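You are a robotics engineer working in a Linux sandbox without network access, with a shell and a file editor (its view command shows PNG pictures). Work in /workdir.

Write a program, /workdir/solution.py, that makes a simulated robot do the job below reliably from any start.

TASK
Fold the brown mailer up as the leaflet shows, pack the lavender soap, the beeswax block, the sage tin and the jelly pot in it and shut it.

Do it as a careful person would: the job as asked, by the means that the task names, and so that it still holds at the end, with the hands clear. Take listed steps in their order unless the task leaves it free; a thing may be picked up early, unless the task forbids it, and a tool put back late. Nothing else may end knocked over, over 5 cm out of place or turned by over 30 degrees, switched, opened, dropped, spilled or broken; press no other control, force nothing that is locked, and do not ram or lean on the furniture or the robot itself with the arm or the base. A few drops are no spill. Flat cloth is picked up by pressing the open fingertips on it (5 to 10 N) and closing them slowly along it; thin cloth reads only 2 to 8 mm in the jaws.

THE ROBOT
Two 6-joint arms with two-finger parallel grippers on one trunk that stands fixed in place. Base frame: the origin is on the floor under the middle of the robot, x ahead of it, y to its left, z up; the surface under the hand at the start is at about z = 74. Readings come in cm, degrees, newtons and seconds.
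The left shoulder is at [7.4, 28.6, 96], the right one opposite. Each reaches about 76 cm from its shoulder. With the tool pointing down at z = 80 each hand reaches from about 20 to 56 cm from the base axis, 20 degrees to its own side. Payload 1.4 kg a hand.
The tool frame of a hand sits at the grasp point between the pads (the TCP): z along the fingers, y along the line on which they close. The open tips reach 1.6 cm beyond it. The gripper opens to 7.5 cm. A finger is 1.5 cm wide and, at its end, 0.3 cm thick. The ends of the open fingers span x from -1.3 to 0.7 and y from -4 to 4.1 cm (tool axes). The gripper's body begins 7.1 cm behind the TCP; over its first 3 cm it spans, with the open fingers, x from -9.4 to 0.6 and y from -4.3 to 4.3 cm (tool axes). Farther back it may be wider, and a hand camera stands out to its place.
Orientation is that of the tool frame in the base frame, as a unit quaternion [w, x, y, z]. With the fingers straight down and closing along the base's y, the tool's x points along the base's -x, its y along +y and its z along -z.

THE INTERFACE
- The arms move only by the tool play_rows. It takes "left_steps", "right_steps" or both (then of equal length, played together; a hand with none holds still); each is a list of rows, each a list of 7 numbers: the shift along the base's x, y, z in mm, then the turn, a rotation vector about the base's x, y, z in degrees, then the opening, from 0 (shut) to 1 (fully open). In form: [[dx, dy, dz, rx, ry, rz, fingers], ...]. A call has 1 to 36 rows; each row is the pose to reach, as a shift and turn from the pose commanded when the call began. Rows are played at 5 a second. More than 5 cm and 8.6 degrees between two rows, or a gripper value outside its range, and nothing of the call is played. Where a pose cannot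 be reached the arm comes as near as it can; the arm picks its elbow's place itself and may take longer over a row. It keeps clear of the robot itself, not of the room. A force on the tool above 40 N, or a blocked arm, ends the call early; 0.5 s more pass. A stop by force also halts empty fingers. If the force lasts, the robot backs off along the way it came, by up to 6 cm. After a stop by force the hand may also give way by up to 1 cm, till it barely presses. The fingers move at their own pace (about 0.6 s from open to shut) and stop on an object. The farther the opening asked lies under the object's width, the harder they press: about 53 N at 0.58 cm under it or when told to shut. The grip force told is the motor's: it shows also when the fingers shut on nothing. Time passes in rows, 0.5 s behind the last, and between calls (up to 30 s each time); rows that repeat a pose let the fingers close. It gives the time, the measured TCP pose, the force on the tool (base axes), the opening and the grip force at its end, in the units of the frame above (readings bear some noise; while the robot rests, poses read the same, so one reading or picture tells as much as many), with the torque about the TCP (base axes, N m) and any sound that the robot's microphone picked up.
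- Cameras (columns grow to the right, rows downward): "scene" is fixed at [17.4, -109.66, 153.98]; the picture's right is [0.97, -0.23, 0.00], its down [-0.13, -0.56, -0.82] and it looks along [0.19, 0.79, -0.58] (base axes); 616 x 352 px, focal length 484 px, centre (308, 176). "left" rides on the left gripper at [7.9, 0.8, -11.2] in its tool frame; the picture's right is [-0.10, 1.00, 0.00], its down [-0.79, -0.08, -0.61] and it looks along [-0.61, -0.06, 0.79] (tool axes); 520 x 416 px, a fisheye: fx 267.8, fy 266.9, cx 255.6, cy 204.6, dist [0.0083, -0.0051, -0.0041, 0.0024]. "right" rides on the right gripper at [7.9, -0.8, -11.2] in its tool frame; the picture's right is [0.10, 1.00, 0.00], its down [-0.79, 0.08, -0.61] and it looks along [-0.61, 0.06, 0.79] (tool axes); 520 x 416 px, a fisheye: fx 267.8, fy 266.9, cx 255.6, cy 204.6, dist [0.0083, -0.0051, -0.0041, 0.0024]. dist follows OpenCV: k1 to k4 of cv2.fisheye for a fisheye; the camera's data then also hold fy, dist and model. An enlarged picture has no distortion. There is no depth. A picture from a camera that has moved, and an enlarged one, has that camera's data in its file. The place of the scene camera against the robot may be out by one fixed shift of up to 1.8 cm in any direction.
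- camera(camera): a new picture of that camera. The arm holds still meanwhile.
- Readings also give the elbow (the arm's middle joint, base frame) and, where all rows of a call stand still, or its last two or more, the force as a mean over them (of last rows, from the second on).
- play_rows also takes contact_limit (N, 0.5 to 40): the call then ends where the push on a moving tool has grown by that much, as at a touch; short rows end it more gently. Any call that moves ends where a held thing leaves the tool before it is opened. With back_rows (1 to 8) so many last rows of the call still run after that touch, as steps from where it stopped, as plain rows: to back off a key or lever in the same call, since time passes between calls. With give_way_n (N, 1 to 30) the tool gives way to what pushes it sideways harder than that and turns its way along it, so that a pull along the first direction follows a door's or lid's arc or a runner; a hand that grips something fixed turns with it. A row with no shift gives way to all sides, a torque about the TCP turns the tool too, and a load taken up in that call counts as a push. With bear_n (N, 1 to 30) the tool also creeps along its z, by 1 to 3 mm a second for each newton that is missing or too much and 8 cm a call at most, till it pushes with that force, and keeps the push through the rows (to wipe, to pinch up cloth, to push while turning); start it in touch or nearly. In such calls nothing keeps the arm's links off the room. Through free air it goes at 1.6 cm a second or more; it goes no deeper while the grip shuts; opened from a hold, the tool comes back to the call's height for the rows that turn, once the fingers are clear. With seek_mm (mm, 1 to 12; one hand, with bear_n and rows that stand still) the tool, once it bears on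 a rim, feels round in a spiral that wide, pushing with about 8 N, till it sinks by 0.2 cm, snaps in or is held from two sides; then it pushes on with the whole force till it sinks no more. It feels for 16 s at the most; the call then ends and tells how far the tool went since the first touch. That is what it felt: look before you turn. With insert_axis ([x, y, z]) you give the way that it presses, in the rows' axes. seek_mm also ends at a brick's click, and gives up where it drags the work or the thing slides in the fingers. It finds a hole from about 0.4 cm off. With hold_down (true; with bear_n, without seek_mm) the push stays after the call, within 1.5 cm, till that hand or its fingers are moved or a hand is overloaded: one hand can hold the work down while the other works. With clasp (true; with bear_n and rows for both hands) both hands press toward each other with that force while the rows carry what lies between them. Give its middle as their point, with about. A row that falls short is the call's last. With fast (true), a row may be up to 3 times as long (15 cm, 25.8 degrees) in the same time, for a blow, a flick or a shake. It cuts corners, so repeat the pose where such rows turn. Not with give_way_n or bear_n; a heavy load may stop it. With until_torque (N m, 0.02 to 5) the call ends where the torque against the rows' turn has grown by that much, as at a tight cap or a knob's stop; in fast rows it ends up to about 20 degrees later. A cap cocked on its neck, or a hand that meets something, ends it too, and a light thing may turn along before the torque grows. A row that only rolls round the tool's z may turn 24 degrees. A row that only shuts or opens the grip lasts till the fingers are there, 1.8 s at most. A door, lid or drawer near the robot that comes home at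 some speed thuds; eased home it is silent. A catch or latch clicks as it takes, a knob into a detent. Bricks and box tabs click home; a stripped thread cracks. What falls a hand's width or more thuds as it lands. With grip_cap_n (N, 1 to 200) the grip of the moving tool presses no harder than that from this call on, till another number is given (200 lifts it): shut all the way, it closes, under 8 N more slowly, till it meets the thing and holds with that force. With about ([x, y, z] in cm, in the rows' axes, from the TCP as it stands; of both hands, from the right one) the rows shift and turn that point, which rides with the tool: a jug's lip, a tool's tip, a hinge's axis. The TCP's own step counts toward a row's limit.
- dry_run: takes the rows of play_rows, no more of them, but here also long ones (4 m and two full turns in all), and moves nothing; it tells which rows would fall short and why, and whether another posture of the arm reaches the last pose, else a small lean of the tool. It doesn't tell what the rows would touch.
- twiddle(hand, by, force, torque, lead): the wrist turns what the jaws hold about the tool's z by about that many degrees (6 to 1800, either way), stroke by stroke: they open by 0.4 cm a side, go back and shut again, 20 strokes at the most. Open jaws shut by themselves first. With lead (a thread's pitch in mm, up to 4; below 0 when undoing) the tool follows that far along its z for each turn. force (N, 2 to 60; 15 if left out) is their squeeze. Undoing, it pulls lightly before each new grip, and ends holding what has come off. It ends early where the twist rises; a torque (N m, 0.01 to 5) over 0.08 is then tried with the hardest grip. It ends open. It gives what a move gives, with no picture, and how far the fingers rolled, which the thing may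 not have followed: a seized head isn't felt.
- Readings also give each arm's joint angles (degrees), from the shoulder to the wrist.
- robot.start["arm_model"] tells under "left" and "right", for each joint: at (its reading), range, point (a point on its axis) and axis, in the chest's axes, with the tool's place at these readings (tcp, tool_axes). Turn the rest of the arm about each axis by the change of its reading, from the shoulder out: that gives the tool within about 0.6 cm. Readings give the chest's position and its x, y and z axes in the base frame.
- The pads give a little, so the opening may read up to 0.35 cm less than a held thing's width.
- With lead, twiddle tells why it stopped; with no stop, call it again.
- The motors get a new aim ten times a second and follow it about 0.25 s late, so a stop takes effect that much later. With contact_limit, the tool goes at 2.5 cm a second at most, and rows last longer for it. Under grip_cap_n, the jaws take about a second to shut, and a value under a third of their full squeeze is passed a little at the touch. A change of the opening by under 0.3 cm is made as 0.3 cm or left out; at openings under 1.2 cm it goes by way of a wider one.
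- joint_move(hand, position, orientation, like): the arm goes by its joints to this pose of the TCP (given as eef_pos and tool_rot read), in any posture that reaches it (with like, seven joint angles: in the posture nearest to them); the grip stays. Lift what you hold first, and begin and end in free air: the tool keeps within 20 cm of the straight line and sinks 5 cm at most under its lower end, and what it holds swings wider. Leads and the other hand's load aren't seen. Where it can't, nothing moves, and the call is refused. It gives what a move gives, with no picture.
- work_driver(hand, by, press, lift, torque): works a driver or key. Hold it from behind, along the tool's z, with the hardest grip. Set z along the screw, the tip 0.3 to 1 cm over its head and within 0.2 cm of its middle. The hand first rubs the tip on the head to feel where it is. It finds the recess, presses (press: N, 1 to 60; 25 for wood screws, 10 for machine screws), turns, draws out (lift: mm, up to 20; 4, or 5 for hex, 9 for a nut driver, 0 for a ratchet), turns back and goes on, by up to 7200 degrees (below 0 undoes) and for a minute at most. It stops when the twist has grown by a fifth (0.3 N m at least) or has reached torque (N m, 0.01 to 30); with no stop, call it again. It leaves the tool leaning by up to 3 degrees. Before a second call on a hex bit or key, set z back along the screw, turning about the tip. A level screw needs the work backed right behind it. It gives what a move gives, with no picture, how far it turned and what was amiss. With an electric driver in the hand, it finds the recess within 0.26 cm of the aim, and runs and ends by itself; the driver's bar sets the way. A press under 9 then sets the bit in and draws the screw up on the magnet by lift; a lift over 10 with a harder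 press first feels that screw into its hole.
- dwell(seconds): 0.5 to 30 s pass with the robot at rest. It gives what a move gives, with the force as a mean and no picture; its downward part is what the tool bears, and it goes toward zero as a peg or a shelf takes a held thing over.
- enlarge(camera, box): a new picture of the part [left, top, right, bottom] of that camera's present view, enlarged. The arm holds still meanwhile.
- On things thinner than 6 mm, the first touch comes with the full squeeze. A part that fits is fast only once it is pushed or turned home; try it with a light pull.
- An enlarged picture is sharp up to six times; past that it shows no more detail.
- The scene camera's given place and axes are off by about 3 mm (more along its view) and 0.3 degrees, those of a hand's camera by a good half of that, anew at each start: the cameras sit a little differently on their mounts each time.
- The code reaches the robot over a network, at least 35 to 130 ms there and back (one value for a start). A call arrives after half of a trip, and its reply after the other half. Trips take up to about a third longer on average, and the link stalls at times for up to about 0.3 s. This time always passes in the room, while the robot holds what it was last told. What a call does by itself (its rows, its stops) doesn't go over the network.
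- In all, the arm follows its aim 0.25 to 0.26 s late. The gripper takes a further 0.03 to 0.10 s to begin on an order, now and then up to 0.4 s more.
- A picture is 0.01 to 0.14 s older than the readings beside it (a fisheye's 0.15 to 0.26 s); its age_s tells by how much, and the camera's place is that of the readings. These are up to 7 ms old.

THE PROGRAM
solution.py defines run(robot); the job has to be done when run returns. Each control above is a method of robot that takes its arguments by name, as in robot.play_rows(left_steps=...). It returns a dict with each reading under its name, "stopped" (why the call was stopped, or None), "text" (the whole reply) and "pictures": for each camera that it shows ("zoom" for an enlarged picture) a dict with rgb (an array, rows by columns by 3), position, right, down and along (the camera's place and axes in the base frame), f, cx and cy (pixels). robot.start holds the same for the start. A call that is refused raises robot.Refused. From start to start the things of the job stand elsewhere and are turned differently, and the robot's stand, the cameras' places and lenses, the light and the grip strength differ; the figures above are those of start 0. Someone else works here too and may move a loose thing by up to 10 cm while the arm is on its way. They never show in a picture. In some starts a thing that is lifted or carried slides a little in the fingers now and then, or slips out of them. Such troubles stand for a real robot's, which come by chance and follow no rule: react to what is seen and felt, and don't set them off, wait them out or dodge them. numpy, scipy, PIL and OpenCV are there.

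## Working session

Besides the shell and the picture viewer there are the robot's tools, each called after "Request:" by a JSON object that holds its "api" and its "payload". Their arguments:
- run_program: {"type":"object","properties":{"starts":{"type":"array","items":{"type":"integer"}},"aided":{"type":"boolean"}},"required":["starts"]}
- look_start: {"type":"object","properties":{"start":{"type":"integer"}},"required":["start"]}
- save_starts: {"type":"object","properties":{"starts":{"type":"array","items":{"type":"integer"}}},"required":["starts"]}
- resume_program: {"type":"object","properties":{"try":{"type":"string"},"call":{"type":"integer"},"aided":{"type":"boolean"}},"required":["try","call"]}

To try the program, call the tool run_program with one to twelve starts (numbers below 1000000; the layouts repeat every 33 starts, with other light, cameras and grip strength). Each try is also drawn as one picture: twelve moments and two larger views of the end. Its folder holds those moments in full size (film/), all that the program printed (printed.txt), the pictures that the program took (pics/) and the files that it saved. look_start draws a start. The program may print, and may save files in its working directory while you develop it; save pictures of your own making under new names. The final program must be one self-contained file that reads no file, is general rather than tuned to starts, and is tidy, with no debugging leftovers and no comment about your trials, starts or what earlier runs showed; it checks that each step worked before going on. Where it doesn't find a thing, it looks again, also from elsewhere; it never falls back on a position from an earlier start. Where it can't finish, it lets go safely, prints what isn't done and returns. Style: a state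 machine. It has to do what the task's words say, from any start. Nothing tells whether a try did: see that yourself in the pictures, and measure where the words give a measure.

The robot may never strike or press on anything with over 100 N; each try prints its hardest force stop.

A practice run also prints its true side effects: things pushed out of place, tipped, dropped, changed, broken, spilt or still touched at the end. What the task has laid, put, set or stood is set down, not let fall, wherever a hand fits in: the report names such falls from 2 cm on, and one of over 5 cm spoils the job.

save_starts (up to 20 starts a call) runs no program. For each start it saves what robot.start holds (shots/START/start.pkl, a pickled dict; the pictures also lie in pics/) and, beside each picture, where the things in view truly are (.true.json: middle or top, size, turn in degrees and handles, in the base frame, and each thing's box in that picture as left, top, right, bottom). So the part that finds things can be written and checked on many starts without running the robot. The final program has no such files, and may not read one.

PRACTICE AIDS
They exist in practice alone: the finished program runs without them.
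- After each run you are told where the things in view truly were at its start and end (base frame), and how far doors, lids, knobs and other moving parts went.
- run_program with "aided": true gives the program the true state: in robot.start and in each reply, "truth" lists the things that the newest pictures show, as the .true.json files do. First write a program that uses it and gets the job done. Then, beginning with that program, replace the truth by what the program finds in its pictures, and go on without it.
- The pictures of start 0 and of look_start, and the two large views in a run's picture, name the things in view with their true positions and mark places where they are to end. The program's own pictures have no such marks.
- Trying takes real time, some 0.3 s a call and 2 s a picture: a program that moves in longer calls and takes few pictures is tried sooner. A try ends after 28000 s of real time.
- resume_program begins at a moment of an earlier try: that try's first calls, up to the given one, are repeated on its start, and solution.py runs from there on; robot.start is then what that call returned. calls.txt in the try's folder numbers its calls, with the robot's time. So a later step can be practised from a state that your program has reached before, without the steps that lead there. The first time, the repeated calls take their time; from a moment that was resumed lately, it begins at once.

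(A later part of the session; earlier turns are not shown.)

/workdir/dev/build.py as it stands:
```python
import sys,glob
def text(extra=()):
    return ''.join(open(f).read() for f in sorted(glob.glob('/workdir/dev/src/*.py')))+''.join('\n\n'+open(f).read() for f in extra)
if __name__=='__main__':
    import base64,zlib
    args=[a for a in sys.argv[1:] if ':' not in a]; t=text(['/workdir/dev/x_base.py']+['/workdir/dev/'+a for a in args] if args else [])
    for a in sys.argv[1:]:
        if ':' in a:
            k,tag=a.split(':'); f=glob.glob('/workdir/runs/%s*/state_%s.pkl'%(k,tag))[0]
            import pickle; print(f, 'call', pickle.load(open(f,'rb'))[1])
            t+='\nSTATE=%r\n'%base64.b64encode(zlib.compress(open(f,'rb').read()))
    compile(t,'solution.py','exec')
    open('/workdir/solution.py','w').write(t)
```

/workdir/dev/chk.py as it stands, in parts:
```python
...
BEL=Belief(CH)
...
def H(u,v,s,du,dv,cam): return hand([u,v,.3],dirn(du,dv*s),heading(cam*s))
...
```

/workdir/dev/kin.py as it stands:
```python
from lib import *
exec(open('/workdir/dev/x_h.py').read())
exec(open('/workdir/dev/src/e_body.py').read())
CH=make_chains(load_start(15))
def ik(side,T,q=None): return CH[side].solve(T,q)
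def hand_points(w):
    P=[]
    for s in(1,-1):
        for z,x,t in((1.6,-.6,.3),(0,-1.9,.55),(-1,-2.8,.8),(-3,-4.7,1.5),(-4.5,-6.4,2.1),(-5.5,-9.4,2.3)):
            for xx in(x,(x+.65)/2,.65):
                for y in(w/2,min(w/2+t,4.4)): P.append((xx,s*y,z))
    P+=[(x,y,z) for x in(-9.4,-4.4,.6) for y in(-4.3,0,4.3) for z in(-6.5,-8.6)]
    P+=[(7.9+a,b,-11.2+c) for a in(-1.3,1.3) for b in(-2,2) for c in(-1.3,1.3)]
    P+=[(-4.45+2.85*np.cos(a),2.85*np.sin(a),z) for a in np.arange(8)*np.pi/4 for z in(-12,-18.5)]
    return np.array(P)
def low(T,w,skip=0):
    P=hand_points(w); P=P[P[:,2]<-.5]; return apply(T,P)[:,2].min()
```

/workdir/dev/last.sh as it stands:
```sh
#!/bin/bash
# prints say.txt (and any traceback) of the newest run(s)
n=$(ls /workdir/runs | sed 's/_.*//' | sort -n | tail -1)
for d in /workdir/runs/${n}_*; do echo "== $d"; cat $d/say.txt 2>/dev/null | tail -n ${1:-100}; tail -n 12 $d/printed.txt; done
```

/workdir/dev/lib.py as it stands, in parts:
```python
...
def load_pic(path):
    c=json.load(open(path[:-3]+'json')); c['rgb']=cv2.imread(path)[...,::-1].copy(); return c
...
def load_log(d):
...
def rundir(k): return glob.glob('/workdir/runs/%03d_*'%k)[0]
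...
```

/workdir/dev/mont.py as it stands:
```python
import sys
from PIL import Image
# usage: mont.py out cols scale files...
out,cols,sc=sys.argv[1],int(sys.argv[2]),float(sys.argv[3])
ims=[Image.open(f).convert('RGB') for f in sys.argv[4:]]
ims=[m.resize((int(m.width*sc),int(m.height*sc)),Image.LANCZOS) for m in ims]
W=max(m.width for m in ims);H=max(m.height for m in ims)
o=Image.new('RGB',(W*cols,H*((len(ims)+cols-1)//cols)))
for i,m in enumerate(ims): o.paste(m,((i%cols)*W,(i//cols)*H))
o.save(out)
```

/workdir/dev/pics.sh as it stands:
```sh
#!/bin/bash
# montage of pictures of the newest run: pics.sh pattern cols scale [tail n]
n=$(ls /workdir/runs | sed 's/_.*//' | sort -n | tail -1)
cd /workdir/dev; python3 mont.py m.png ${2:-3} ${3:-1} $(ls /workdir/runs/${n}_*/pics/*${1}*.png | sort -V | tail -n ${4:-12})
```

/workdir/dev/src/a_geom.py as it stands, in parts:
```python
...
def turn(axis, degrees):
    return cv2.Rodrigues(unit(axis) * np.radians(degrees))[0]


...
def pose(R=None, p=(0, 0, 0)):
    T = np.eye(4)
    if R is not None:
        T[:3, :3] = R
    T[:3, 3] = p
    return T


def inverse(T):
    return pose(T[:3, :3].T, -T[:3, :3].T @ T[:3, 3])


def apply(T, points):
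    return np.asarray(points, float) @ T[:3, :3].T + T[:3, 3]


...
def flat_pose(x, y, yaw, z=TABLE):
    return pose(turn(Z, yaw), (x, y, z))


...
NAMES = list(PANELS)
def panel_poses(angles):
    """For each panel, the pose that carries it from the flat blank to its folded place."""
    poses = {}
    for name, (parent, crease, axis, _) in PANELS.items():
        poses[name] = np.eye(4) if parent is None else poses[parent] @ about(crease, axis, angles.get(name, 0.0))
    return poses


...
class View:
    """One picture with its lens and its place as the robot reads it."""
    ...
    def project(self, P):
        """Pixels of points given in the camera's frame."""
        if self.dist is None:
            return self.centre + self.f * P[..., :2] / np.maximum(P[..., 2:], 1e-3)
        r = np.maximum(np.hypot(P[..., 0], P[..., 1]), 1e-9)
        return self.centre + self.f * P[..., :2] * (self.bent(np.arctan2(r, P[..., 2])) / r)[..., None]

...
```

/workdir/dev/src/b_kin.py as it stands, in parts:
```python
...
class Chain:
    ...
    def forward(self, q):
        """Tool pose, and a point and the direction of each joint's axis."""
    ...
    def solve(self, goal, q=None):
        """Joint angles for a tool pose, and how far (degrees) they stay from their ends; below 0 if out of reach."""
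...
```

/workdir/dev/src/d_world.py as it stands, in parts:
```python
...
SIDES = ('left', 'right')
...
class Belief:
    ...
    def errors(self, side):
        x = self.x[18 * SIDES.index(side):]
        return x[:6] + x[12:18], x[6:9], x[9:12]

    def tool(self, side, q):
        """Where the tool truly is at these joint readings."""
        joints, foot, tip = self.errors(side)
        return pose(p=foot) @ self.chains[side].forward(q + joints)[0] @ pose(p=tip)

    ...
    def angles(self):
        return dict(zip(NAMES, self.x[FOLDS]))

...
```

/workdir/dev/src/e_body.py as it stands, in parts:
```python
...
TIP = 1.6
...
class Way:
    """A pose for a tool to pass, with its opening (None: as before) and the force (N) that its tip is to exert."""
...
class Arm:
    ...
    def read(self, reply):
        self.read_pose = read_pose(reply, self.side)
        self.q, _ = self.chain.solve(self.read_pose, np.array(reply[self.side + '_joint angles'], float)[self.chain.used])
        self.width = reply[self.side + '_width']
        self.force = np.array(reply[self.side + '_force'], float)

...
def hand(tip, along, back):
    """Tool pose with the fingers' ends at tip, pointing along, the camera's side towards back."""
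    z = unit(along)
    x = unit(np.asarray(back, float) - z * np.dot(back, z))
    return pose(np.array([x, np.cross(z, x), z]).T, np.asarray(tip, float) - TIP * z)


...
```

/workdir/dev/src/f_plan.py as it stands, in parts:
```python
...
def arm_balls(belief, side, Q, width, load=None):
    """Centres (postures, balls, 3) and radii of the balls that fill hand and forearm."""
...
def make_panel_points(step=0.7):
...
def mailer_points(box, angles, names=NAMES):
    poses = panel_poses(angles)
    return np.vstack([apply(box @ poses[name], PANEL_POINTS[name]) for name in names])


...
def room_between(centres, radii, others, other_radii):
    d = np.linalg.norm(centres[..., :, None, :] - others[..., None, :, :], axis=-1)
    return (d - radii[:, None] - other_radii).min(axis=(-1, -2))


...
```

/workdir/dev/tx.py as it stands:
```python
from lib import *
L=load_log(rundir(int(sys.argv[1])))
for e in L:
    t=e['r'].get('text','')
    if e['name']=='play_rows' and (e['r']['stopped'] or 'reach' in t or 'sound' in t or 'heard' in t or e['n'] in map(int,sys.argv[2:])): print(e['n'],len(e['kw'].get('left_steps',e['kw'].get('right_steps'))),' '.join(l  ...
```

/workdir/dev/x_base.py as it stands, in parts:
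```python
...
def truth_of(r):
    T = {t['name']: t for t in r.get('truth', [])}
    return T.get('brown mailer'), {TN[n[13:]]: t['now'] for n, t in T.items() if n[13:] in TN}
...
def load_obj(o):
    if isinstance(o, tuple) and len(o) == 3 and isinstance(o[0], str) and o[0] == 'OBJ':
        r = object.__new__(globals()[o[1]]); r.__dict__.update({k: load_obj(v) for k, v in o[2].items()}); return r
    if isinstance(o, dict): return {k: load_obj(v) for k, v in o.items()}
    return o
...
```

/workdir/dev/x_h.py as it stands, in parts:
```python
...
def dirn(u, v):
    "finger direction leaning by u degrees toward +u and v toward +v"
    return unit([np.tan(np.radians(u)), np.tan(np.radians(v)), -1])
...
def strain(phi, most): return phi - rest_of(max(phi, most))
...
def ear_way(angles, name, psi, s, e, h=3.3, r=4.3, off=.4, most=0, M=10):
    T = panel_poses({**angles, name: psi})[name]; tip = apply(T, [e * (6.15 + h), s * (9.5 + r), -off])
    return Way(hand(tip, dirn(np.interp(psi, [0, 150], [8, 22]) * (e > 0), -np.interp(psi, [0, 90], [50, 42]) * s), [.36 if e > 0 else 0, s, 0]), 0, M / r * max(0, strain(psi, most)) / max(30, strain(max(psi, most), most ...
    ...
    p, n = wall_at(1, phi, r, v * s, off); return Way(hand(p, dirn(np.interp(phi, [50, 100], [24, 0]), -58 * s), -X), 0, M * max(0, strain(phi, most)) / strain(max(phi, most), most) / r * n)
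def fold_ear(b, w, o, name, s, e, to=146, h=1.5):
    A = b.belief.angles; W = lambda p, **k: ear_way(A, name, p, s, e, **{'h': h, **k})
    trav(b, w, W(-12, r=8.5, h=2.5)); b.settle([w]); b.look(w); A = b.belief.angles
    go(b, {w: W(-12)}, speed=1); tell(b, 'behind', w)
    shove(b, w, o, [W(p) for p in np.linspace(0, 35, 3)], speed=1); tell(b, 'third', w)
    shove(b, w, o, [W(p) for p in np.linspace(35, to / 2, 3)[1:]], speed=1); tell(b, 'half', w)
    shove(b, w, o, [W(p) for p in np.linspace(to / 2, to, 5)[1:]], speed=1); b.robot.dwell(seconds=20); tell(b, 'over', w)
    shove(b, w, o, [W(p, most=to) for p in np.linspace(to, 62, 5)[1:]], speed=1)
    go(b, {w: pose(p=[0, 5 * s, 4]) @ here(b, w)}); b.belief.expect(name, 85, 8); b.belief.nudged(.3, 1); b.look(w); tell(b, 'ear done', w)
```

```bash
cd /workdir/dev; cat >> chk.py <<'E'
def dense_hand(w):
    Zs=[1.6,0,-1,-3,-4.5,-5.5,-6.5]; Xs=[-.6,-1.9,-2.8,-4.7,-6.4,-9.4,-9.4]; Ts=[.3,.55,.8,1.5,2.1,2.3,2.3]; P=[]
    for z in np.arange(1.6,-6.6,-.45):
        x=np.interp(-z,-np.array(Zs),Xs); t=np.interp(-z,-np.array(Zs),Ts)
        for xx in np.linspace(x,.65,2+int((.65-x)/1.0)):
            for s in(1,-1):
                for y in ((w/2,) if w else ())+(min(w/2+t,4.4),): P.append((xx,s*y,z))
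    P+=[(x,y,z) for x in np.linspace(-9.4,.6,8) for y in np.linspace(-4.3,4.3,7) for z in(-6.5,-8.6)]
    P+=[(7.9+a,b,-11.2+c) for a in(-1.4,1.4) for b in(-2,2) for c in(-1.4,1.4)]+[(x,0,-10.8) for x in range(1,7)]
    P+=[(-4.45+2.85*np.cos(a),2.85*np.sin(a),z) for a in np.arange(8)*np.pi/4 for z in(-10,-12,-14,-16,-18.5)]
    return np.array(P)
FINE=make_panel_points(.25)
def cloud(angles,names=NAMES):
    P=panel_poses(angles); return cKDTree(np.vstack([apply(P[n],FINE[n]) for n in names]))
def cone(T,tree,w=0,tip=None,HP={}):
    "least angle (deg) by which the hand behind its tip stays off the card and table"
    P=HP.setdefault(w,None)
    if P is None: P=HP[w]=dense_hand(w)
    Q=apply(T,P); tip=apply(T,TIP*Z) if tip is None else tip; r=np.linalg.norm(Q-tip,axis=1); k=r>2.0
    d=np.minimum(tree.query(Q[k])[0]-.14,Q[k,2]); i=np.argmin(d/np.minimum(r[k],12))
    return np.degrees(d[i]/min(r[k][i],12)),P[k][i]
def orient(du,dv,roll,back):
    return lambda tip: hand(tip,dirn(du,dv),back)@pose(turn(Z,roll))
E
cat > t12.py <<'E'
from chk import *
B=flat_pose(43.5,0,0); Hh=H(0,-4.5,1,0,28,-90); qo,_=ik('right',B@Hh); co,ro=arm_balls(BEL,'right',qo,0)
for n,e in(('frontearL',-1),('backearL',1)):
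  for psi in (0,30,60,90,120,146):
    A={'back':84,'front':84,'wingL':15,n:psi}
    if e>0: A['frontearL']=86
    tree=cloud(A); T=panel_poses(A)[n]; res=[]
    for du in range(-30,31,10):
      for dv in (20,30,40,45,50,55):
        for roll in range(-90,91,15):
            O=orient(du,-dv,roll,Y); G=O([0,0,0]); c=apply(G,[(x,y,1.6) for x in(-.6,.65) for y in(-.3,.3)]); off=(c@T[:3,2]).max()
            G=O(apply(T,[e*(6.15+1.7),9.5+4.3,-off])); a,p=cone(G,tree); res.append((a,du,dv,roll,G))
    res.sort(key=lambda r:-r[0]); out=[]
    for a,du,dv,roll,G in res[:150]:
        q,m=ik('left',B@G)
        if m<12: continue
        c,r=arm_balls(BEL,'left',q,0); hh=room_between(c,r,co[0],ro)[0]
        if hh<3: continue
        out.append('%.0f:(%d,%d,%d)'%(a,du,dv,roll))
        if len(out)>9: break
    print(n,psi,'now %.0f'%cone(ear_way(A,n,psi,1,e,h=1.5).T,tree)[0],*out)
E
time python3 t12.py
```

```text
frontearL 0 now 1 14:(30,20,45) 13:(30,20,30) 12:(30,30,30) 12:(30,30,0) 11:(30,40,15) 11:(30,40,30) 11:(30,20,15) 11:(30,30,15) 11:(30,45,30) 11:(30,20,0)
frontearL 30 now -0 24:(30,45,30) 23:(30,40,30) 22:(30,50,30) 19:(30,30,30) 19:(30,45,15) 19:(20,45,30) 18:(20,50,30) 18:(20,40,30) 16:(30,40,15) 15:(30,50,15)
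frontearL 60 now -2 18:(30,50,30) 18:(30,55,30) 16:(20,50,30) 15:(30,45,30) 14:(30,50,15) 14:(10,50,30) 13:(0,55,-90) 13:(20,55,30) 13:(20,45,30) 12:(10,55,-90)
frontearL 90 now 1 15:(30,50,-90) 15:(30,45,-90) 15:(30,40,-90) 12:(30,55,-90) 12:(30,45,-75) 11:(20,55,30) 11:(30,30,-90) 11:(30,50,-75) 10:(30,40,-75) 10:(20,55,-75)
frontearL 120 now -1 12:(30,55,-90) 11:(30,50,-90) 11:(30,45,-90) 10:(0,50,-15) 10:(20,50,-45) 9:(30,50,-75) 9:(10,50,-30) 9:(-10,50,0) 9:(30,45,-75) 8:(-20,50,30)
frontearL 146 now -0 11:(0,45,-30) 11:(-10,45,-15) 11:(-10,40,-15) 10:(-20,45,0) 10:(-10,50,-15) 10:(20,55,-90) 10:(0,40,-30) 10:(0,50,-30) 9:(0,50,-15) 9:(-20,45,15)
backearL 0 now -2 5:(-10,55,-30) 4:(10,45,-90) 4:(10,55,-75) 4:(-10,40,-90) 4:(-10,55,-90) 4:(-10,30,-90) 4:(-10,45,-90) 4:(-10,50,-90) 3:(10,55,-90) 3:(10,40,-90)
backearL 30 now 1 19:(-20,55,-45) 18:(-10,55,-60) 18:(-10,50,-75) 17:(-20,55,-60) 16:(-10,55,-75) 16:(-10,50,-60) 15:(-10,45,-75) 15:(-20,50,-45) 15:(0,55,-90) 15:(-10,45,-90)
backearL 60 now 2 16:(0,55,-90) 14:(10,55,-90) 14:(-10,55,-75) 12:(0,50,-90) 12:(-10,50,-90) 11:(-20,50,-75) 11:(-20,55,-60) 11:(20,55,-90) 10:(0,55,-75) 10:(10,50,-90)
backearL 90 now -0 12:(20,55,30) 10:(10,55,30) 9:(10,50,30) 9:(20,50,30) 8:(10,50,15) 8:(20,55,15) 8:(0,50,30) 8:(30,55,30) 7:(30,55,15) 7:(20,50,0)
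backearL 120 now 1 9:(20,50,0) 8:(20,50,-15) 8:(20,45,-15) 8:(20,45,0) 7:(20,40,0) 6:(10,40,30) 6:(30,50,-30) 6:(10,50,15) 5:(10,45,30) 5:(10,30,30)
backearL 146 now 3 5:(20,45,15) 5:(20,40,-15) 4:(20,40,30) 4:(20,45,30) 4:(30,50,-15) 4:(20,50,0) 4:(30,50,-30) 4:(30,55,0) 3:(20,55,15) 3:(30,50,0)
real	0m18.810s
user	0m18.825s
sys	0m0.057s
```

```bash
cd /workdir/dev; cat >> chk.py <<'E'
def best_path(layers,cost=.06,cap=12):
    "layers: list of lists (score, label, T); maximise sum(min(score,cap)) - cost*turning"
    best=np.array([min(x[0],cap) for x in layers[0]]); back=[]
    for A,Bb in zip(layers,layers[1:]):
        Ra=np.array([x[2][:3,:3] for x in A]); Rb=np.array([x[2][:3,:3] for x in Bb])
        ang=np.degrees(np.arccos(np.clip((np.einsum('aij,bij->ab',Ra,Rb)-1)/2,-1,1)))
        S=best[:,None]-cost*ang-.003*ang**2; back.append(S.argmax(0)); best=S.max(0)+[min(x[0],cap) for x in Bb]
    i=best.argmax(); out=[layers[-1][i]]
    for L,bk in zip(layers[-2::-1],back[::-1]): i=bk[i]; out.append(L[i])
    return out[::-1]
E
cat > t12.py <<'E'
from chk import *
B=flat_pose(43.5,0,0); Hh=H(0,-4.5,1,0,28,-90); qo,_=ik('right',B@Hh); co,ro=arm_balls(BEL,'right',qo,0)
for n,e in(('frontearL',-1),('backearL',1)):
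  layers=[]; ps=(0,30,60,90,120,146)
  for psi in ps:
    A={'back':84,'front':84,'wingL':15,n:psi}
    if e>0: A['frontearL']=86
    tree=cloud(A); T=panel_poses(A)[n]; res=[]
    for du in range(-30,31,10):
      for dv in (35,40,45,50,54):
        for roll in range(-60,61,15):
            O=orient(du,-dv,roll,Y); G=O([0,0,0]); c=apply(G,[(x,y,1.6) for x in(-.6,.65) for y in(-.3,.3)]); off=(c@T[:3,2]).max()
            G=O(apply(T,[e*(6.15+1.7),9.5+4.5,-off])); a,p=cone(G,tree)
            if a<0: continue
            q,m=ik('left',B@G)
            if m<14: continue
            c,r=arm_balls(BEL,'left',q,0)
            if room_between(c,r,co[0],ro)[0]>3: res.append((a,(du,dv,roll,round(off,2),int(m)),G))
    layers.append(res)
  for p,x in zip(ps,best_path(layers)): print(n,p,'%.0f'%x[0],x[1])
E
time python3 t12.py
```

```text
frontearL 0 13 (30, 50, 15, np.float64(0.58), 16)
frontearL 30 15 (30, 50, 15, np.float64(0.31), 22)
frontearL 60 14 (30, 50, 15, np.float64(0.36), 27)
frontearL 90 11 (10, 54, 30, np.float64(0.4), 18)
frontearL 120 8 (-20, 50, 30, np.float64(0.4), 22)
frontearL 146 9 (-20, 45, 15, np.float64(0.41), 41)
backearL 0 8 (-10, 54, -30, np.float64(0.61), 29)
backearL 30 11 (-20, 54, -30, np.float64(0.43), 17)
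backearL 60 4 (20, 54, -45, np.float64(0.35), 38)
backearL 90 7 (20, 50, -15, np.float64(0.44), 46)
backearL 120 8 (20, 50, -15, np.float64(0.41), 48)
backearL 146 3 (20, 50, -15, np.float64(0.38), 49)
real	0m15.258s
user	0m15.415s
sys	0m0.040s
```

```bash
cd /workdir/dev; cat >> x_h.py <<'E'
def ear_way(angles, name, psi, s, e, h=1.7, r=4.5, off=.4, most=0, M=10):
    T = panel_poses({**angles, name: psi})[name]; tip = apply(T, [e * (6.15 + h), s * (9.5 + r), -off - np.interp(psi, [0, 30], [.2, 0])])
    k = [0, 30, 60, 90, 120, 146]
    du, dv, roll = [np.interp(psi, k, v) for v in (((28, 28, 25, 8, -14, -20), (50, 50, 50, 52, 50, 46), (15, 15, 18, 22, 22, 15)) if e < 0 else ((-10, -12, 10, 20, 20, 20), (53, 53, 52, 50, 50, 50), (-30, -30, -30, -15, -15, -15)))]
    return Way(hand(tip, dirn(du, -dv * s), s * Y) @ pose(turn(Z, roll * s)), 0, M / r * max(0, strain(psi, most)) / max(30, strain(max(psi, most), most)) * T[:3, 2])
E
sed -i 's/to=146, h=1.5/to=146, h=1.7/' x_h.py; python3 build.py x_h.py x_e24.py 043:a
```

```text
/workdir/runs/043_start15/state_a.pkl call 200
```

Request:
{"api": "resume_program", "payload": {"try": "043_start15", "call": 200, "aided": true}}

```text
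start 15: the program ran to its end; ended at 506 s after 67 calls; force stops 0; side effects: gift box is still touched; picture: runs/049_start15/film.png
truly, at the start (base frame, cm): brown mailer middle [34.4, 0.3, 74.1], turned -90.0 degrees; lavender soap middle [55.4, -23.8, 75.2], turned -66.0 degrees; brown mailer inside top [34.8, 0.3, 74.3], turned -90.0 degrees; beeswax block middle [42.8, 37.0, 75.0], turned -31.0 degrees; sage tin middle [64.9, 20.8, 75.2], turned 13.0 degrees; jelly pot middle [63.5, -21.9, 75.9], turned -15.0 degrees; brown mailer left outer wall middle [34.3, 13.3, 74.1], turned to 0.0 degrees (shut 90.0, open 0.0); brown mailer right outer wall middle [34.5, -12.7, 74.1], turned to 0.0 degrees (shut 90.0, open 0.0); brown mailer left wall top middle [34.3, 16.8, 74.1], turned to 0.0 degrees (shut 90.0, open 0.0); brown mailer left front ear middle [25.2, 12.5, 74.1], turned to -0.0 degrees (shut 90.0, open 0.0); brown mailer right wall top middle [34.5, -16.1, 74.1], turned to 0.0 degrees (shut 90.0, open 0.0); brown mailer right front ear middle [25.3, -12.0, 74.1], turned to -0.0 degrees (shut 90.0, open 0.0); brown mailer left inner wall middle [34.3, 20.3, 74.1], turned to 0.0 degrees (shut 90.0, open 0.0); brown mailer right inner wall middle [34.6, -19.6, 74.1], turned to 0.0 degrees (shut 90.0, open 0.0); brown mailer right back ear middle [43.7, -11.8, 74.1], turned to 0.0 degrees (shut 90.0, open 0.0); brown mailer front wall middle [25.1, 0.3, 74.1], turned to 0.0 degrees (shut 90.0, open 0.0)
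truly, at the end (base frame, cm): brown mailer middle [43.9, 2.3, 74.1], turned -84.0 degrees; lavender soap middle [55.4, -23.8, 75.2], turned -66.0 degrees; brown mailer inside top [44.3, 2.3, 74.3], turned -84.0 degrees; beeswax block middle [42.8, 37.0, 75.0], turned -31.0 degrees; sage tin middle [64.9, 20.8, 75.2], turned 13.0 degrees; brown mailer right outer wall middle [45.3, -10.6, 74.2], turned to 0.7 degrees (shut 90.0, open 0.0); brown mailer left back ear middle [48.1, 13.1, 78.1], turned to 74.0 degrees (shut 90.0, open 0.0); brown mailer right back ear middle [52.8, -9.1, 76.8], turned to -1.4 degrees (shut 90.0, open 0.0); brown mailer left outer wall middle [42.5, 15.2, 74.2], turned to -0.0 degrees (shut 90.0, open 0.0); brown mailer right wall top middle [45.6, -14.1, 74.2], turned to 0.9 degrees (shut 90.0, open 0.0); brown mailer left wall top middle [42.2, 18.7, 74.2], turned to 0.8 degrees (shut 90.0, open 0.0); brown mailer left lid wing middle [53.2, 13.6, 85.9], turned to 49.6 degrees (shut 90.0, open 0.0); brown mailer back wall middle [51.5, 3.1, 76.9], turned to 61.3 degrees (shut 90.0, open 0.0); brown mailer left inner wall middle [41.8, 22.1, 74.2], turned to 0.9 degrees (shut 90.0, open 0.0); brown mailer right front ear middle [37.5, -10.7, 76.7], turned to 1.1 degrees (shut 90.0, open 0.0); brown mailer right inner wall middle [46.0, -17.5, 74.3], turned to 0.1 degrees (shut 90.0, open 0.0)
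truly, parts that move: brown mailer left outer wall turns from 90 (shut) to 0 (open) degrees: 0 at the start, 0 to 0.7 on the way, -0 at the end; brown mailer right outer wall turns from 90 (shut) to 0 (open) degrees: 0 at the start, -0.1 to 0.8 on the way, 0.7 at the end; brown mailer left wall top turns from 90 (shut) to 0 (open) degrees: 0 at the start, 0 to 1.2 on the way, 0.8 at the end; brown mailer left front ear turns from 90 (shut) to 0 (open) degrees: -0 at the start, -5.1 to -0 on the way, -1.4 at the end; brown mailer right wall top turns from 90 (shut) to 0 (open) degrees: 0 at the start, 0 to 0.9 on the way, 0.9 at the end; brown mailer right front ear turns from 90 (shut) to 0 (open) degrees: -0 at the start, -0 to 1.2 on the way, 1.1 at the end; brown mailer left inner wall turns from 90 (shut) to 0 (open) degrees: 0 at the start, 0 to 1.1 on the way, 0.9 at the end; brown mailer right inner wall turns from 90 (shut) to 0 (open) degrees: 0 at the start, 0 to 0.1 on the way, 0.1 at the end
```

```bash
cd /workdir/dev; ./last.sh | cut -c1-270; ./pics.sh zoom 2 1 4
```

```text
== /workdir/runs/049_start15
#201 pushed r [-3.5 -3.9  6.4]>[-3.5 -3.9  6.4] F[-4. -1.  2.] w2.4 l [-0.8  3.  -0.7]>[0.1 3.1 0.5] F[ 4. -3. 25.] w0.0 | [44.1, -1.0, 74.1] 3 0 {'front': 108, 'back': 63} 
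#202 press 8 r [-2.9 -3.6  6.1]>[-2.9 -3.6  6.1] F[-5. -1.  2.] w2.4 l [-0.8  3.  -0.6]>[0.1 3.1 0.5] F[ 5. -2. 26.] w0.0 | [44.1, -1.0, 74.1] 3 0 {'front': 116, 'back': 63} 
#203 press 11 r [-2.9 -3.5  6.1]>[-2.9 -3.5  6.1] F[-4. -2.  3.] w2.4 l [-0.8  3.  -0.6]>[0.1 3.1 0.5] F[ 5. -2. 25.] w0.0 | [44.1, -1.0, 74.1] 3 0 {'front': 116, 'back': 63} 
#204 press 14 r [-2.9 -3.5  6.1]>[-2.9 -3.5  6.1] F[-5. -1.  2.] w2.4 l [-0.8  3.1 -0.7]>[0.1 3.1 0.5] F[ 4. -2. 25.] w0.0 | [44.1, -1.0, 74.1] 3 0 {'front': 116, 'back': 63} 
#205 dwelt r [-2.9 -3.5  6.1]>[-2.9 -3.5  6.1] F[-5. -1.  2.] w2.4 | [44.1, -1.0, 74.1] 3 0 {'front': 116, 'back': 63} 
#208 relaxed r [-3.3 -3.  11.1]>[-5.1 -3.6 10.3] F[ 2.  1. -1.] w2.4 | [44.1, -1.0, 74.1] 3 0 {'back': 63, 'front': 69, 'wingL': 12} 
press miss -0.02
#217 hold r [ -0.4 -15.   -0.1]>[ -0.2 -14.8   0.5] F[ 2.  1. 24.] w0.0 | [44.1, -1.0, 74.1] 3 0 {'front': 69, 'back': 63, 'wingL': 12} 
   #222 look l 0.82 [44.1 -0.9] 2.9 
#224 pushed l [-2.6 10.5  6. ]>[-2.6 10.5  6.8] F[3. 1. 1.] w0.0 r [ -0.3 -15.2  -0. ]>[ -0.2 -14.9   0.5] F[ 1.  0. 25.] w0.0 | [44.1, -1.0, 74.2] 3 0 {'wingL': 31, 'backearR': -3.0, 'backearL': -2.6} 
#225 press l [-3.  10.6  5.2]>[-3.4 10.5  5.7] F[2. 2. 3.] w0.0 | [44.1, -1.0, 74.1] 3 0 {'wingL': 35, 'backearR': -5.6, 'backearL': -5.7} 
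#226 press l [-3.4 10.7  4.4]>[-3.8 10.5  4.8] F[2. 2. 5.] w0.0 | [44.1, -1.0, 74.1] 3 0 {'wingL': 39, 'backearR': -8.2, 'backearL': -8.6} 
#228 dwelt l [-3.4 10.7  4.4]>[-3.8 10.5  4.8] F[2. 2. 5.] w0.0 | [44.1, -1.0, 74.1] 3 0 {'wingL': 40, 'backearR': -13, 'backearL': -14} 
   #231 look l 0.62 [44.1 -0.9] 3.3 back 84~1(?) wingL 18~6(21)
   #232 look r 0.66 [44.1 -0.8] 3.5 wingL 14~2(21)
#233 relaxed l [10.7 16.2 10.6]>[10.3 16.5 10.6] F[-4. -2.  0.] w0.0 | [44.3, -0.7, 74.2] 4 0 {'wingL': 21, 'backearL': -2.1} 
STATE a at call 233
   #238 look r 0.13 [44.1 -0.8] 3.5 
press miss -0.01
#240 hold r [ 1.9 -4.7  0. ]>[ 2.3 -4.2  0.6] F[ 0.  1. 21.] w0.0 | [43.3, 2.5, 74.1] 9 0 {'wingL': 21, 'back': 79, 'backearL': -2.1, 'front': 62} 
travel left True 10.1s 
   #245 look l 0.32 [44.1 -0.8] 3.5 
#246 behind l [-7.5 13.5  1. ]>[-8.4 13.8  0.9] F[-0.  1.  3.] w0.0 | [43.0, 2.0, 74.1] 11 0 {'frontearL': -5.1, 'back': 79} 
#247 third l [-3.  12.5  4. ]>[-5.  13.5  2.6] F[ 1. -1. -2.] w0.0 | [43.0, 2.0, 74.1] 11 0 {'backearL': -2.1, 'back': 79} 
#248 half l [-1.4 10.   4.7]>[-3.2 11.3  3.5] F[-1. -1. -1.] w0.0 | [43.0, 2.0, 74.1] 11 0 {'backearL': -2.1, 'back': 79, 'wingL': 21} 
#250 over l [-4.6  5.5  3.1]>[-4.2  6.1  3. ] F[-3.  1.  1.] w0.0 | [43.1, 2.0, 74.1] 11 0 {'front': 57, 'back': 73} 
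   #253 look l 0.26 [44.1 -0.8] 3.5 frontearL 85~8(-2)
#253 ear done l [-2.6 17.   6.6]>[-3.6 17.2  6.6] F[-0. -1. -2.] w0.0 | [43.1, 2.0, 74.1] 11 0 {'backearL': -2.1, 'back': 72} 
   #258 look l 0.27 [44.1 -0.8] 3.5 frontearL 85~8(?)
#259 behind l [ 9.7 14.8  1.7]>[ 8.  13.7  1.6] F[ 5.  5. -0.] w0.0 | [43.9, 2.3, 74.1] 6 0 {'backearL': 13, 'wingL': 52, 'back': 36} 
#260 third l [ 6.3 14.   3. ]>[ 4.2 13.5  2.1] F[4. 6. 2.] w0.0 | [43.9, 2.3, 74.1] 6 0 {'backearL': 51, 'wingL': 59, 'back': 50} 
#261 half l [ 1.8 11.2  1.5]>[ 2.2 11.3  2.3] F[ 2.  3. -2.] w0.0 | [43.9, 2.3, 74.2] 6 0 {'backearL': 109, 'back': 77} 
#263 over l [5.  5.5 3. ]>[3.4 6.1 2.2] F[-2.  1.  2.] w0.0 | [43.9, 2.3, 74.1] 6 0 {'backearL': 153, 'back': 57, 'wingL': 53} 
   #266 look l 0.28 [44.1 -0.8] 3.5 frontearL 85~8(?) backearL 85~8(74)
#266 ear done l [ 2.9 15.3  7.2]>[ 1.5 15.4  7.4] F[ 0. -1. -1.] w0.0 | [43.9, 2.3, 74.1] 6 0 {'backearL': 74, 'wingL': 50, 'back': 61} 
#267 ears l [ 2.9 15.3  7.2]>[ 1.5 15.4  7.4] F[ 0. -1. -1.] w0.0 | [43.9, 2.3, 74.1] 6 0 {'backearL': 74, 'wingL': 50, 'back': 61} 
STATE b at call 267
```

View /workdir/dev/m.png

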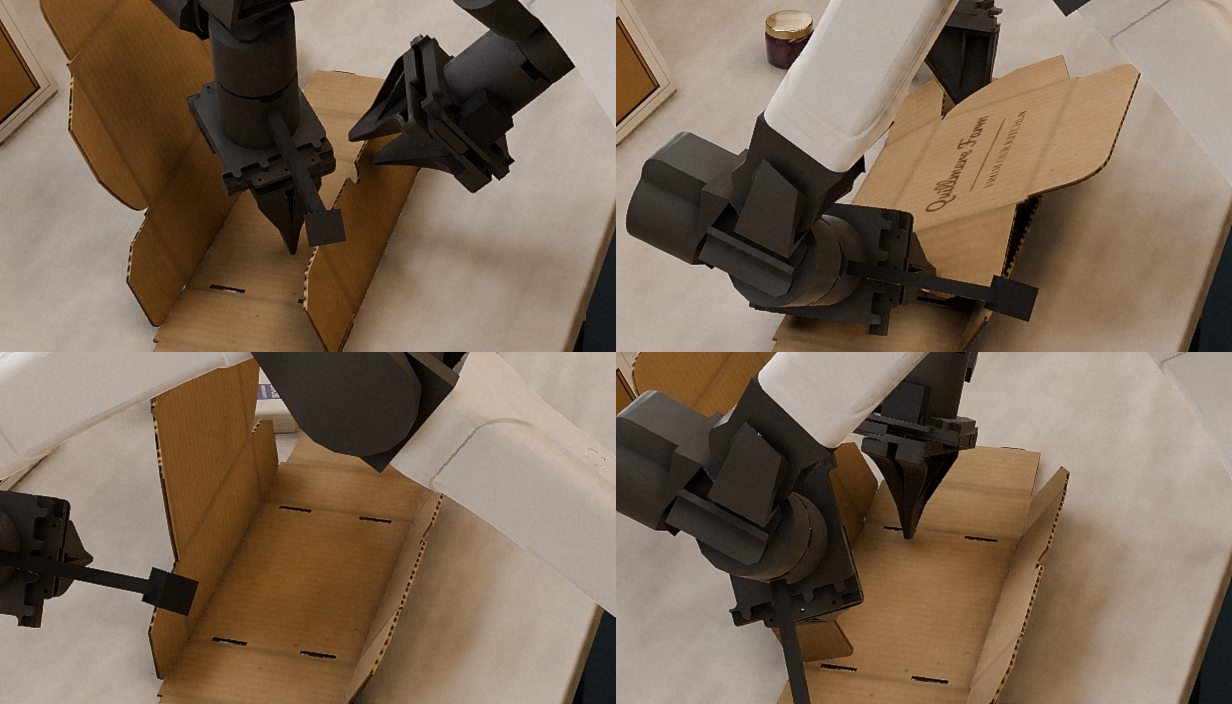

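```bash
cd /workdir/dev; python3 tx.py 49 | cut -c1-330; cat > tl.py <<'E'
from lib import *
exec(open('x_base.py').read())
k,a,z=map(int,sys.argv[1:4])
for e in load_log(rundir(k)):
    r=e['r']; m,A=truth_of(r)
    if a<=e['n']<=z and 'left_eef_pos' in r: print(e['n'],e['name'],{k[0]:len(v) for k,v in e['kw'].items() if 'steps' in k},'L',np.round(r['left_eef_pos'],1),np.round(r['left_force']),'R',np.round(r['right_eef_pos'],1),np.round(r['right_force']),m and m['centre'],m and m['yaw']+90,{k:round(v) for k,v in A.items() if abs(v)>3},r['stopped'] or '')
E
python3 tl.py 49 232 246
```

```text
201 22 right hand out of reach, approached as far as the arm can: row 18 (row 18: the arm would meet the other arm; short by 0.7 cm and 1.0 degrees)
202 7 right hand out of reach, approached as far as the arm can: row 2 (row 2: the arm would meet the other arm; short by 0.9 cm and 1.0 degrees)
203 8 right hand out of reach, approached as far as the arm can: row 1 (row 1: the arm would meet the other arm; short by 0.8 cm and 1.0 degrees)
204 9 right hand out of reach, approached as far as the arm can: row 1 (row 1: the arm would meet the other arm; short by 0.9 cm and 1.0 degrees)
207 11 right hand out of reach, approached as far as the arm can: row 1 (row 1: the arm would meet the other arm; short by 0.5 cm and 0.0 degrees)
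234 play_rows {'r': 19} L [53.1 17.9 85.9] [-4. -1.  0.] R [46.4 -4.2 81. ] [-2. -2. -0.] [43.3, 2.4, 74.2] 9.0 {'wingL': 21, 'back': 82, 'front': 62} 
235 play_rows {'r': 1} L [53.1 17.9 85.9] [-4. -1.  1.] R [46.2 -3.9 81. ] [0. 0. 2.] [43.3, 2.4, 74.1] 9.0 {'wingL': 21, 'back': 82, 'front': 62} 
236 play_rows {'r': 1} L [53.1 17.9 85.9] [-4. -2.  0.] R [46.3 -3.8 80.9] [ 0. -0.  2.] [43.3, 2.4, 74.2] 9.0 {'wingL': 21, 'back': 82, 'front': 62} 
237 play_rows {'r': 1} L [53.1 17.9 85.9] [-4. -2.  0.] R [46.2 -3.7 80.8] [ 1. -0.  1.] [43.3, 2.4, 74.2] 9.0 {'wingL': 21, 'back': 82, 'front': 62} 
239 play_rows {'r': 7} L [53.1 17.9 85.9] [-4. -1.  0.] R [46.2 -4.5 76.5] [-0. -3. 13.] [43.3, 2.5, 74.1] 9.0 {'wingL': 21, 'back': 79, 'front': 62} 
240 play_rows {'r': 8} L [53.1 17.9 85.9] [-3. -1.  0.] R [46.  -4.9 75.9] [ 0.  1. 21.] [43.3, 2.5, 74.1] 9.0 {'wingL': 21, 'back': 79, 'front': 62} 
241 play_rows {'l': 34} L [32.5 17.4 77.5] [1. 1. 2.] R [46.  -4.9 75.9] [-1.  0. 22.] [43.3, 2.5, 74.1] 9.0 {'back': 79} 
242 play_rows {'l': 1} L [32.5 17.5 77.5] [ 1. -1. -3.] R [46.  -4.9 75.9] [-1.  1. 21.] [43.3, 2.5, 74.1] 9.0 {'back': 79} 
243 play_rows {'l': 1} L [32.8 17.4 78.1] [ 0. -1. -3.] R [46.  -4.9 75.9] [-1.  1. 21.] [43.3, 2.5, 74.1] 9.0 {'back': 79} 
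244 play_rows {'l': 1} L [32.7 17.4 78.1] [ 1. -0. -3.] R [46.  -4.9 75.9] [-1.  1. 21.] [43.3, 2.5, 74.1] 9.0 {'back': 79} 
246 play_rows {'l': 5} L [34.4 13.  77.7] [-0.  1.  3.] R [46.1 -5.2 75.9] [-2.  0. 22.] [43.0, 2.0, 74.1] 11.0 {'frontearL': -5, 'back': 79} 
```

```bash
cd /workdir/dev; cat > t13.py <<'E'
from chk import *
exec(open('x_base.py').read())
L={e['n']:e for e in load_log(rundir(49))}
d,n,last=pickle.load(open(rundir(49)+'/state_a.pkl','rb')); bel=load_obj(d['belief']); arm=load_obj(d['arms']['right'])
print({k:round(v) for k,v in bel.angles.items() if abs(v)>2},bel.box[:3,3])
C=arm.command; q=arm.q
for row in L[234]['kw']['right_steps']:
    T=pose(cv2.Rodrigues(np.radians(row[3:6]))[0]@C[:3,:3],C[:3,3]+np.array(row[:3])/10); q,m=arm.chain.solve(T,q)
    c,r=arm_balls(bel,'right',q,0); ds={n:(cKDTree(mailer_points(bel.box,bel.angles,[n])).query(c[0])[0]-r) for n in NAMES}; n=min(ds,key=lambda n:ds[n].min())
    print(apply(inverse(bel.box)@bel.tool('right',q),TIP*Z),n,round(ds[n].min(),1),ds[n].argmin(),len(r))
print(L[234]['r']['text'][-600:])
E
python3 t13.py
```

```text
{'front': 64, 'back': 84, 'wingL': 14, 'backearR': -3} [44.1 -0.8 74. ]
[ -1.5 -15.4   4.8] wingR 0.8 47 74
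[ -2.4 -15.4   5.1] wingR 1.5 37 74
[ -2.8 -15.3   5.6] wingR 2.0 43 74
[ -3.3 -15.1   6.2] wingR 2.2 43 74
[ -3.7 -15.    6.7] wingR 2.7 44 74
[ -4.2 -14.9   7.2] wingR 2.8 44 74
[ -4.6 -14.8   7.7] wingR 3.4 44 74
[ -4.6 -14.8   7.7] wingR 3.4 44 74
[ -3.6 -13.4   7.1] wingR 2.6 44 74
[ -2.5 -12.    6.5] wingR 2.0 44 74
[ -2.1 -10.9   5.6] wingR 2.0 44 74
[-1.6 -9.7  5.1] lid 2.0 44 74
[-1.1 -8.4  4.7] lid 2.2 44 74
[-0.7 -7.   4.3] lid 2.5 44 74
[-0.3 -5.7  3.9] tuck 2.2 73 74
[ 0.  -4.2  3.5] tuck 2.2 73 74
[ 0.  -4.2  3.5] tuck 2.2 73 74
[ 0.3 -4.1  3.2] tuck 2.0 73 74
[ 0.3 -4.1  3.2] tuck 2.0 73 74
2, -0.02, 0.04]
left_width: 0.0
left_grip_force: 35.8
left_joint angles: [-2.8, 52.4, 0.0, 74.2, 37.0, 33.4, 11.4]
left_elbow: [28.9, 31.1, 112.08]
right_eef_pos: [46.36, -4.17, 80.96]
right_tool_rot: [-0.227, 0.703, -0.657, -0.15]
right_force: [-1.7, -1.9, -0.5]
right_ft_torque: [0.0, 0.0, -0.04]
right_width: 0.0
right_grip_force: 37.4
right_joint angles: [28.6, 40.1, 0.0, 91.7, 27.4, 65.7, -60.8]
right_elbow: [22.7, -20.92, 116.18]
right joints allow a turn about the tool's z of: [180.0, -50.0]
chest position: [-0.0, 0.0, 96.01]
chest axes: [[1.0, 0.0, 0.0], [0.0, 1.0, 0.0], [0.0, 0.0, 1.0]]
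```

```bash
cd /workdir/dev; cat > ov.py <<'E'
from chk import *
exec(open('x_base.py').read())
def overlay(k,n,tag='a',sc=1.3,balls=None):
    L=load_log(rundir(k)); E={e['n']:e for e in L}; e=E[n]; pic=load_pic(e['pic']); v=View(pic)
    r=[x['r'] for x in L if x['n']<=n and 'left_eef_pos' in x['r']][-1]
    d,_,_=pickle.load(open(glob.glob(rundir(k)+'/state_*.pkl')[0],'rb')); bel=load_obj(d['belief'])
    im=cv2.resize(v.rgb[...,::-1],None,fx=sc,fy=sc,interpolation=cv2.INTER_CUBIC); im=np.clip(255*(im/255.)**.6,0,255).astype(np.uint8)
    Ci=inverse(v.read_pose)
    for s in SIDES:
        a=Arm(s,bel.chains[s],r); c,rad=arm_balls(bel,s,a.q,a.width); P=apply(Ci,c[0]); px=v.project(P)
        for p,z,R in zip(px,P[:,2],rad):
            if R>1.9: cv2.circle(im,tuple(int(x) for x in p*sc),int(R*v.f[0]/z*sc),(0,255,0),1,cv2.LINE_AA)
        T,pts,ax=a.chain.forward(a.q+bel.errors(s)[0])
        for j,col in((3,(0,0,255)),(4,(255,0,0)),(5,(0,255,255))):
            u=v.project(apply(Ci,np.array([pts[j],pts[j]+5*ax[j]])+bel.errors(s)[1]))*sc; cv2.line(im,tuple(u[0].astype(int)),tuple(u[1].astype(int)),col,2); cv2.circle(im,tuple(u[0].astype(int)),4,col,-1)
    return im
if __name__=='__main__':
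    k=int(sys.argv[1]); ns=[e['n'] for e in load_log(rundir(k)) if e['name']=='enlarge']; ims=[overlay(k,n) for n in ns[-4:]]
    cv2.imwrite('m.png',np.vstack([np.hstack(ims[:2]),np.hstack(ims[2:4])]))
    ch=CH['left']; T,p,a=ch.forward(np.array([0,30,80,0,90,0.])); print(ch.range); print(apply(inverse(T),p)); print(a@T[:3,:3])
E
python3 ov.py 49
```

```text
[[-148.  173.]
 [ -88.  118.]
 [   2.  175.]
 [ -88.   88.]
 [   2.  178.]
 [-118.  118.]]
[[ 32.1   0.  -53.6]
 [ 27.6   0.  -53.1]
 [  1.6  -0.  -48.5]
 [ -4.4   0.  -24. ]
 [ -8.3   0.  -16.6]
 [ -4.4   0.  -13.1]]
[[ 0.9  0.   0.3]
 [-0.   1.  -0. ]
 [-0.   1.  -0. ]
 [-0.   1.  -0. ]
 [-1.  -0.   0. ]
 [ 0.   0.  -1. ]]
```

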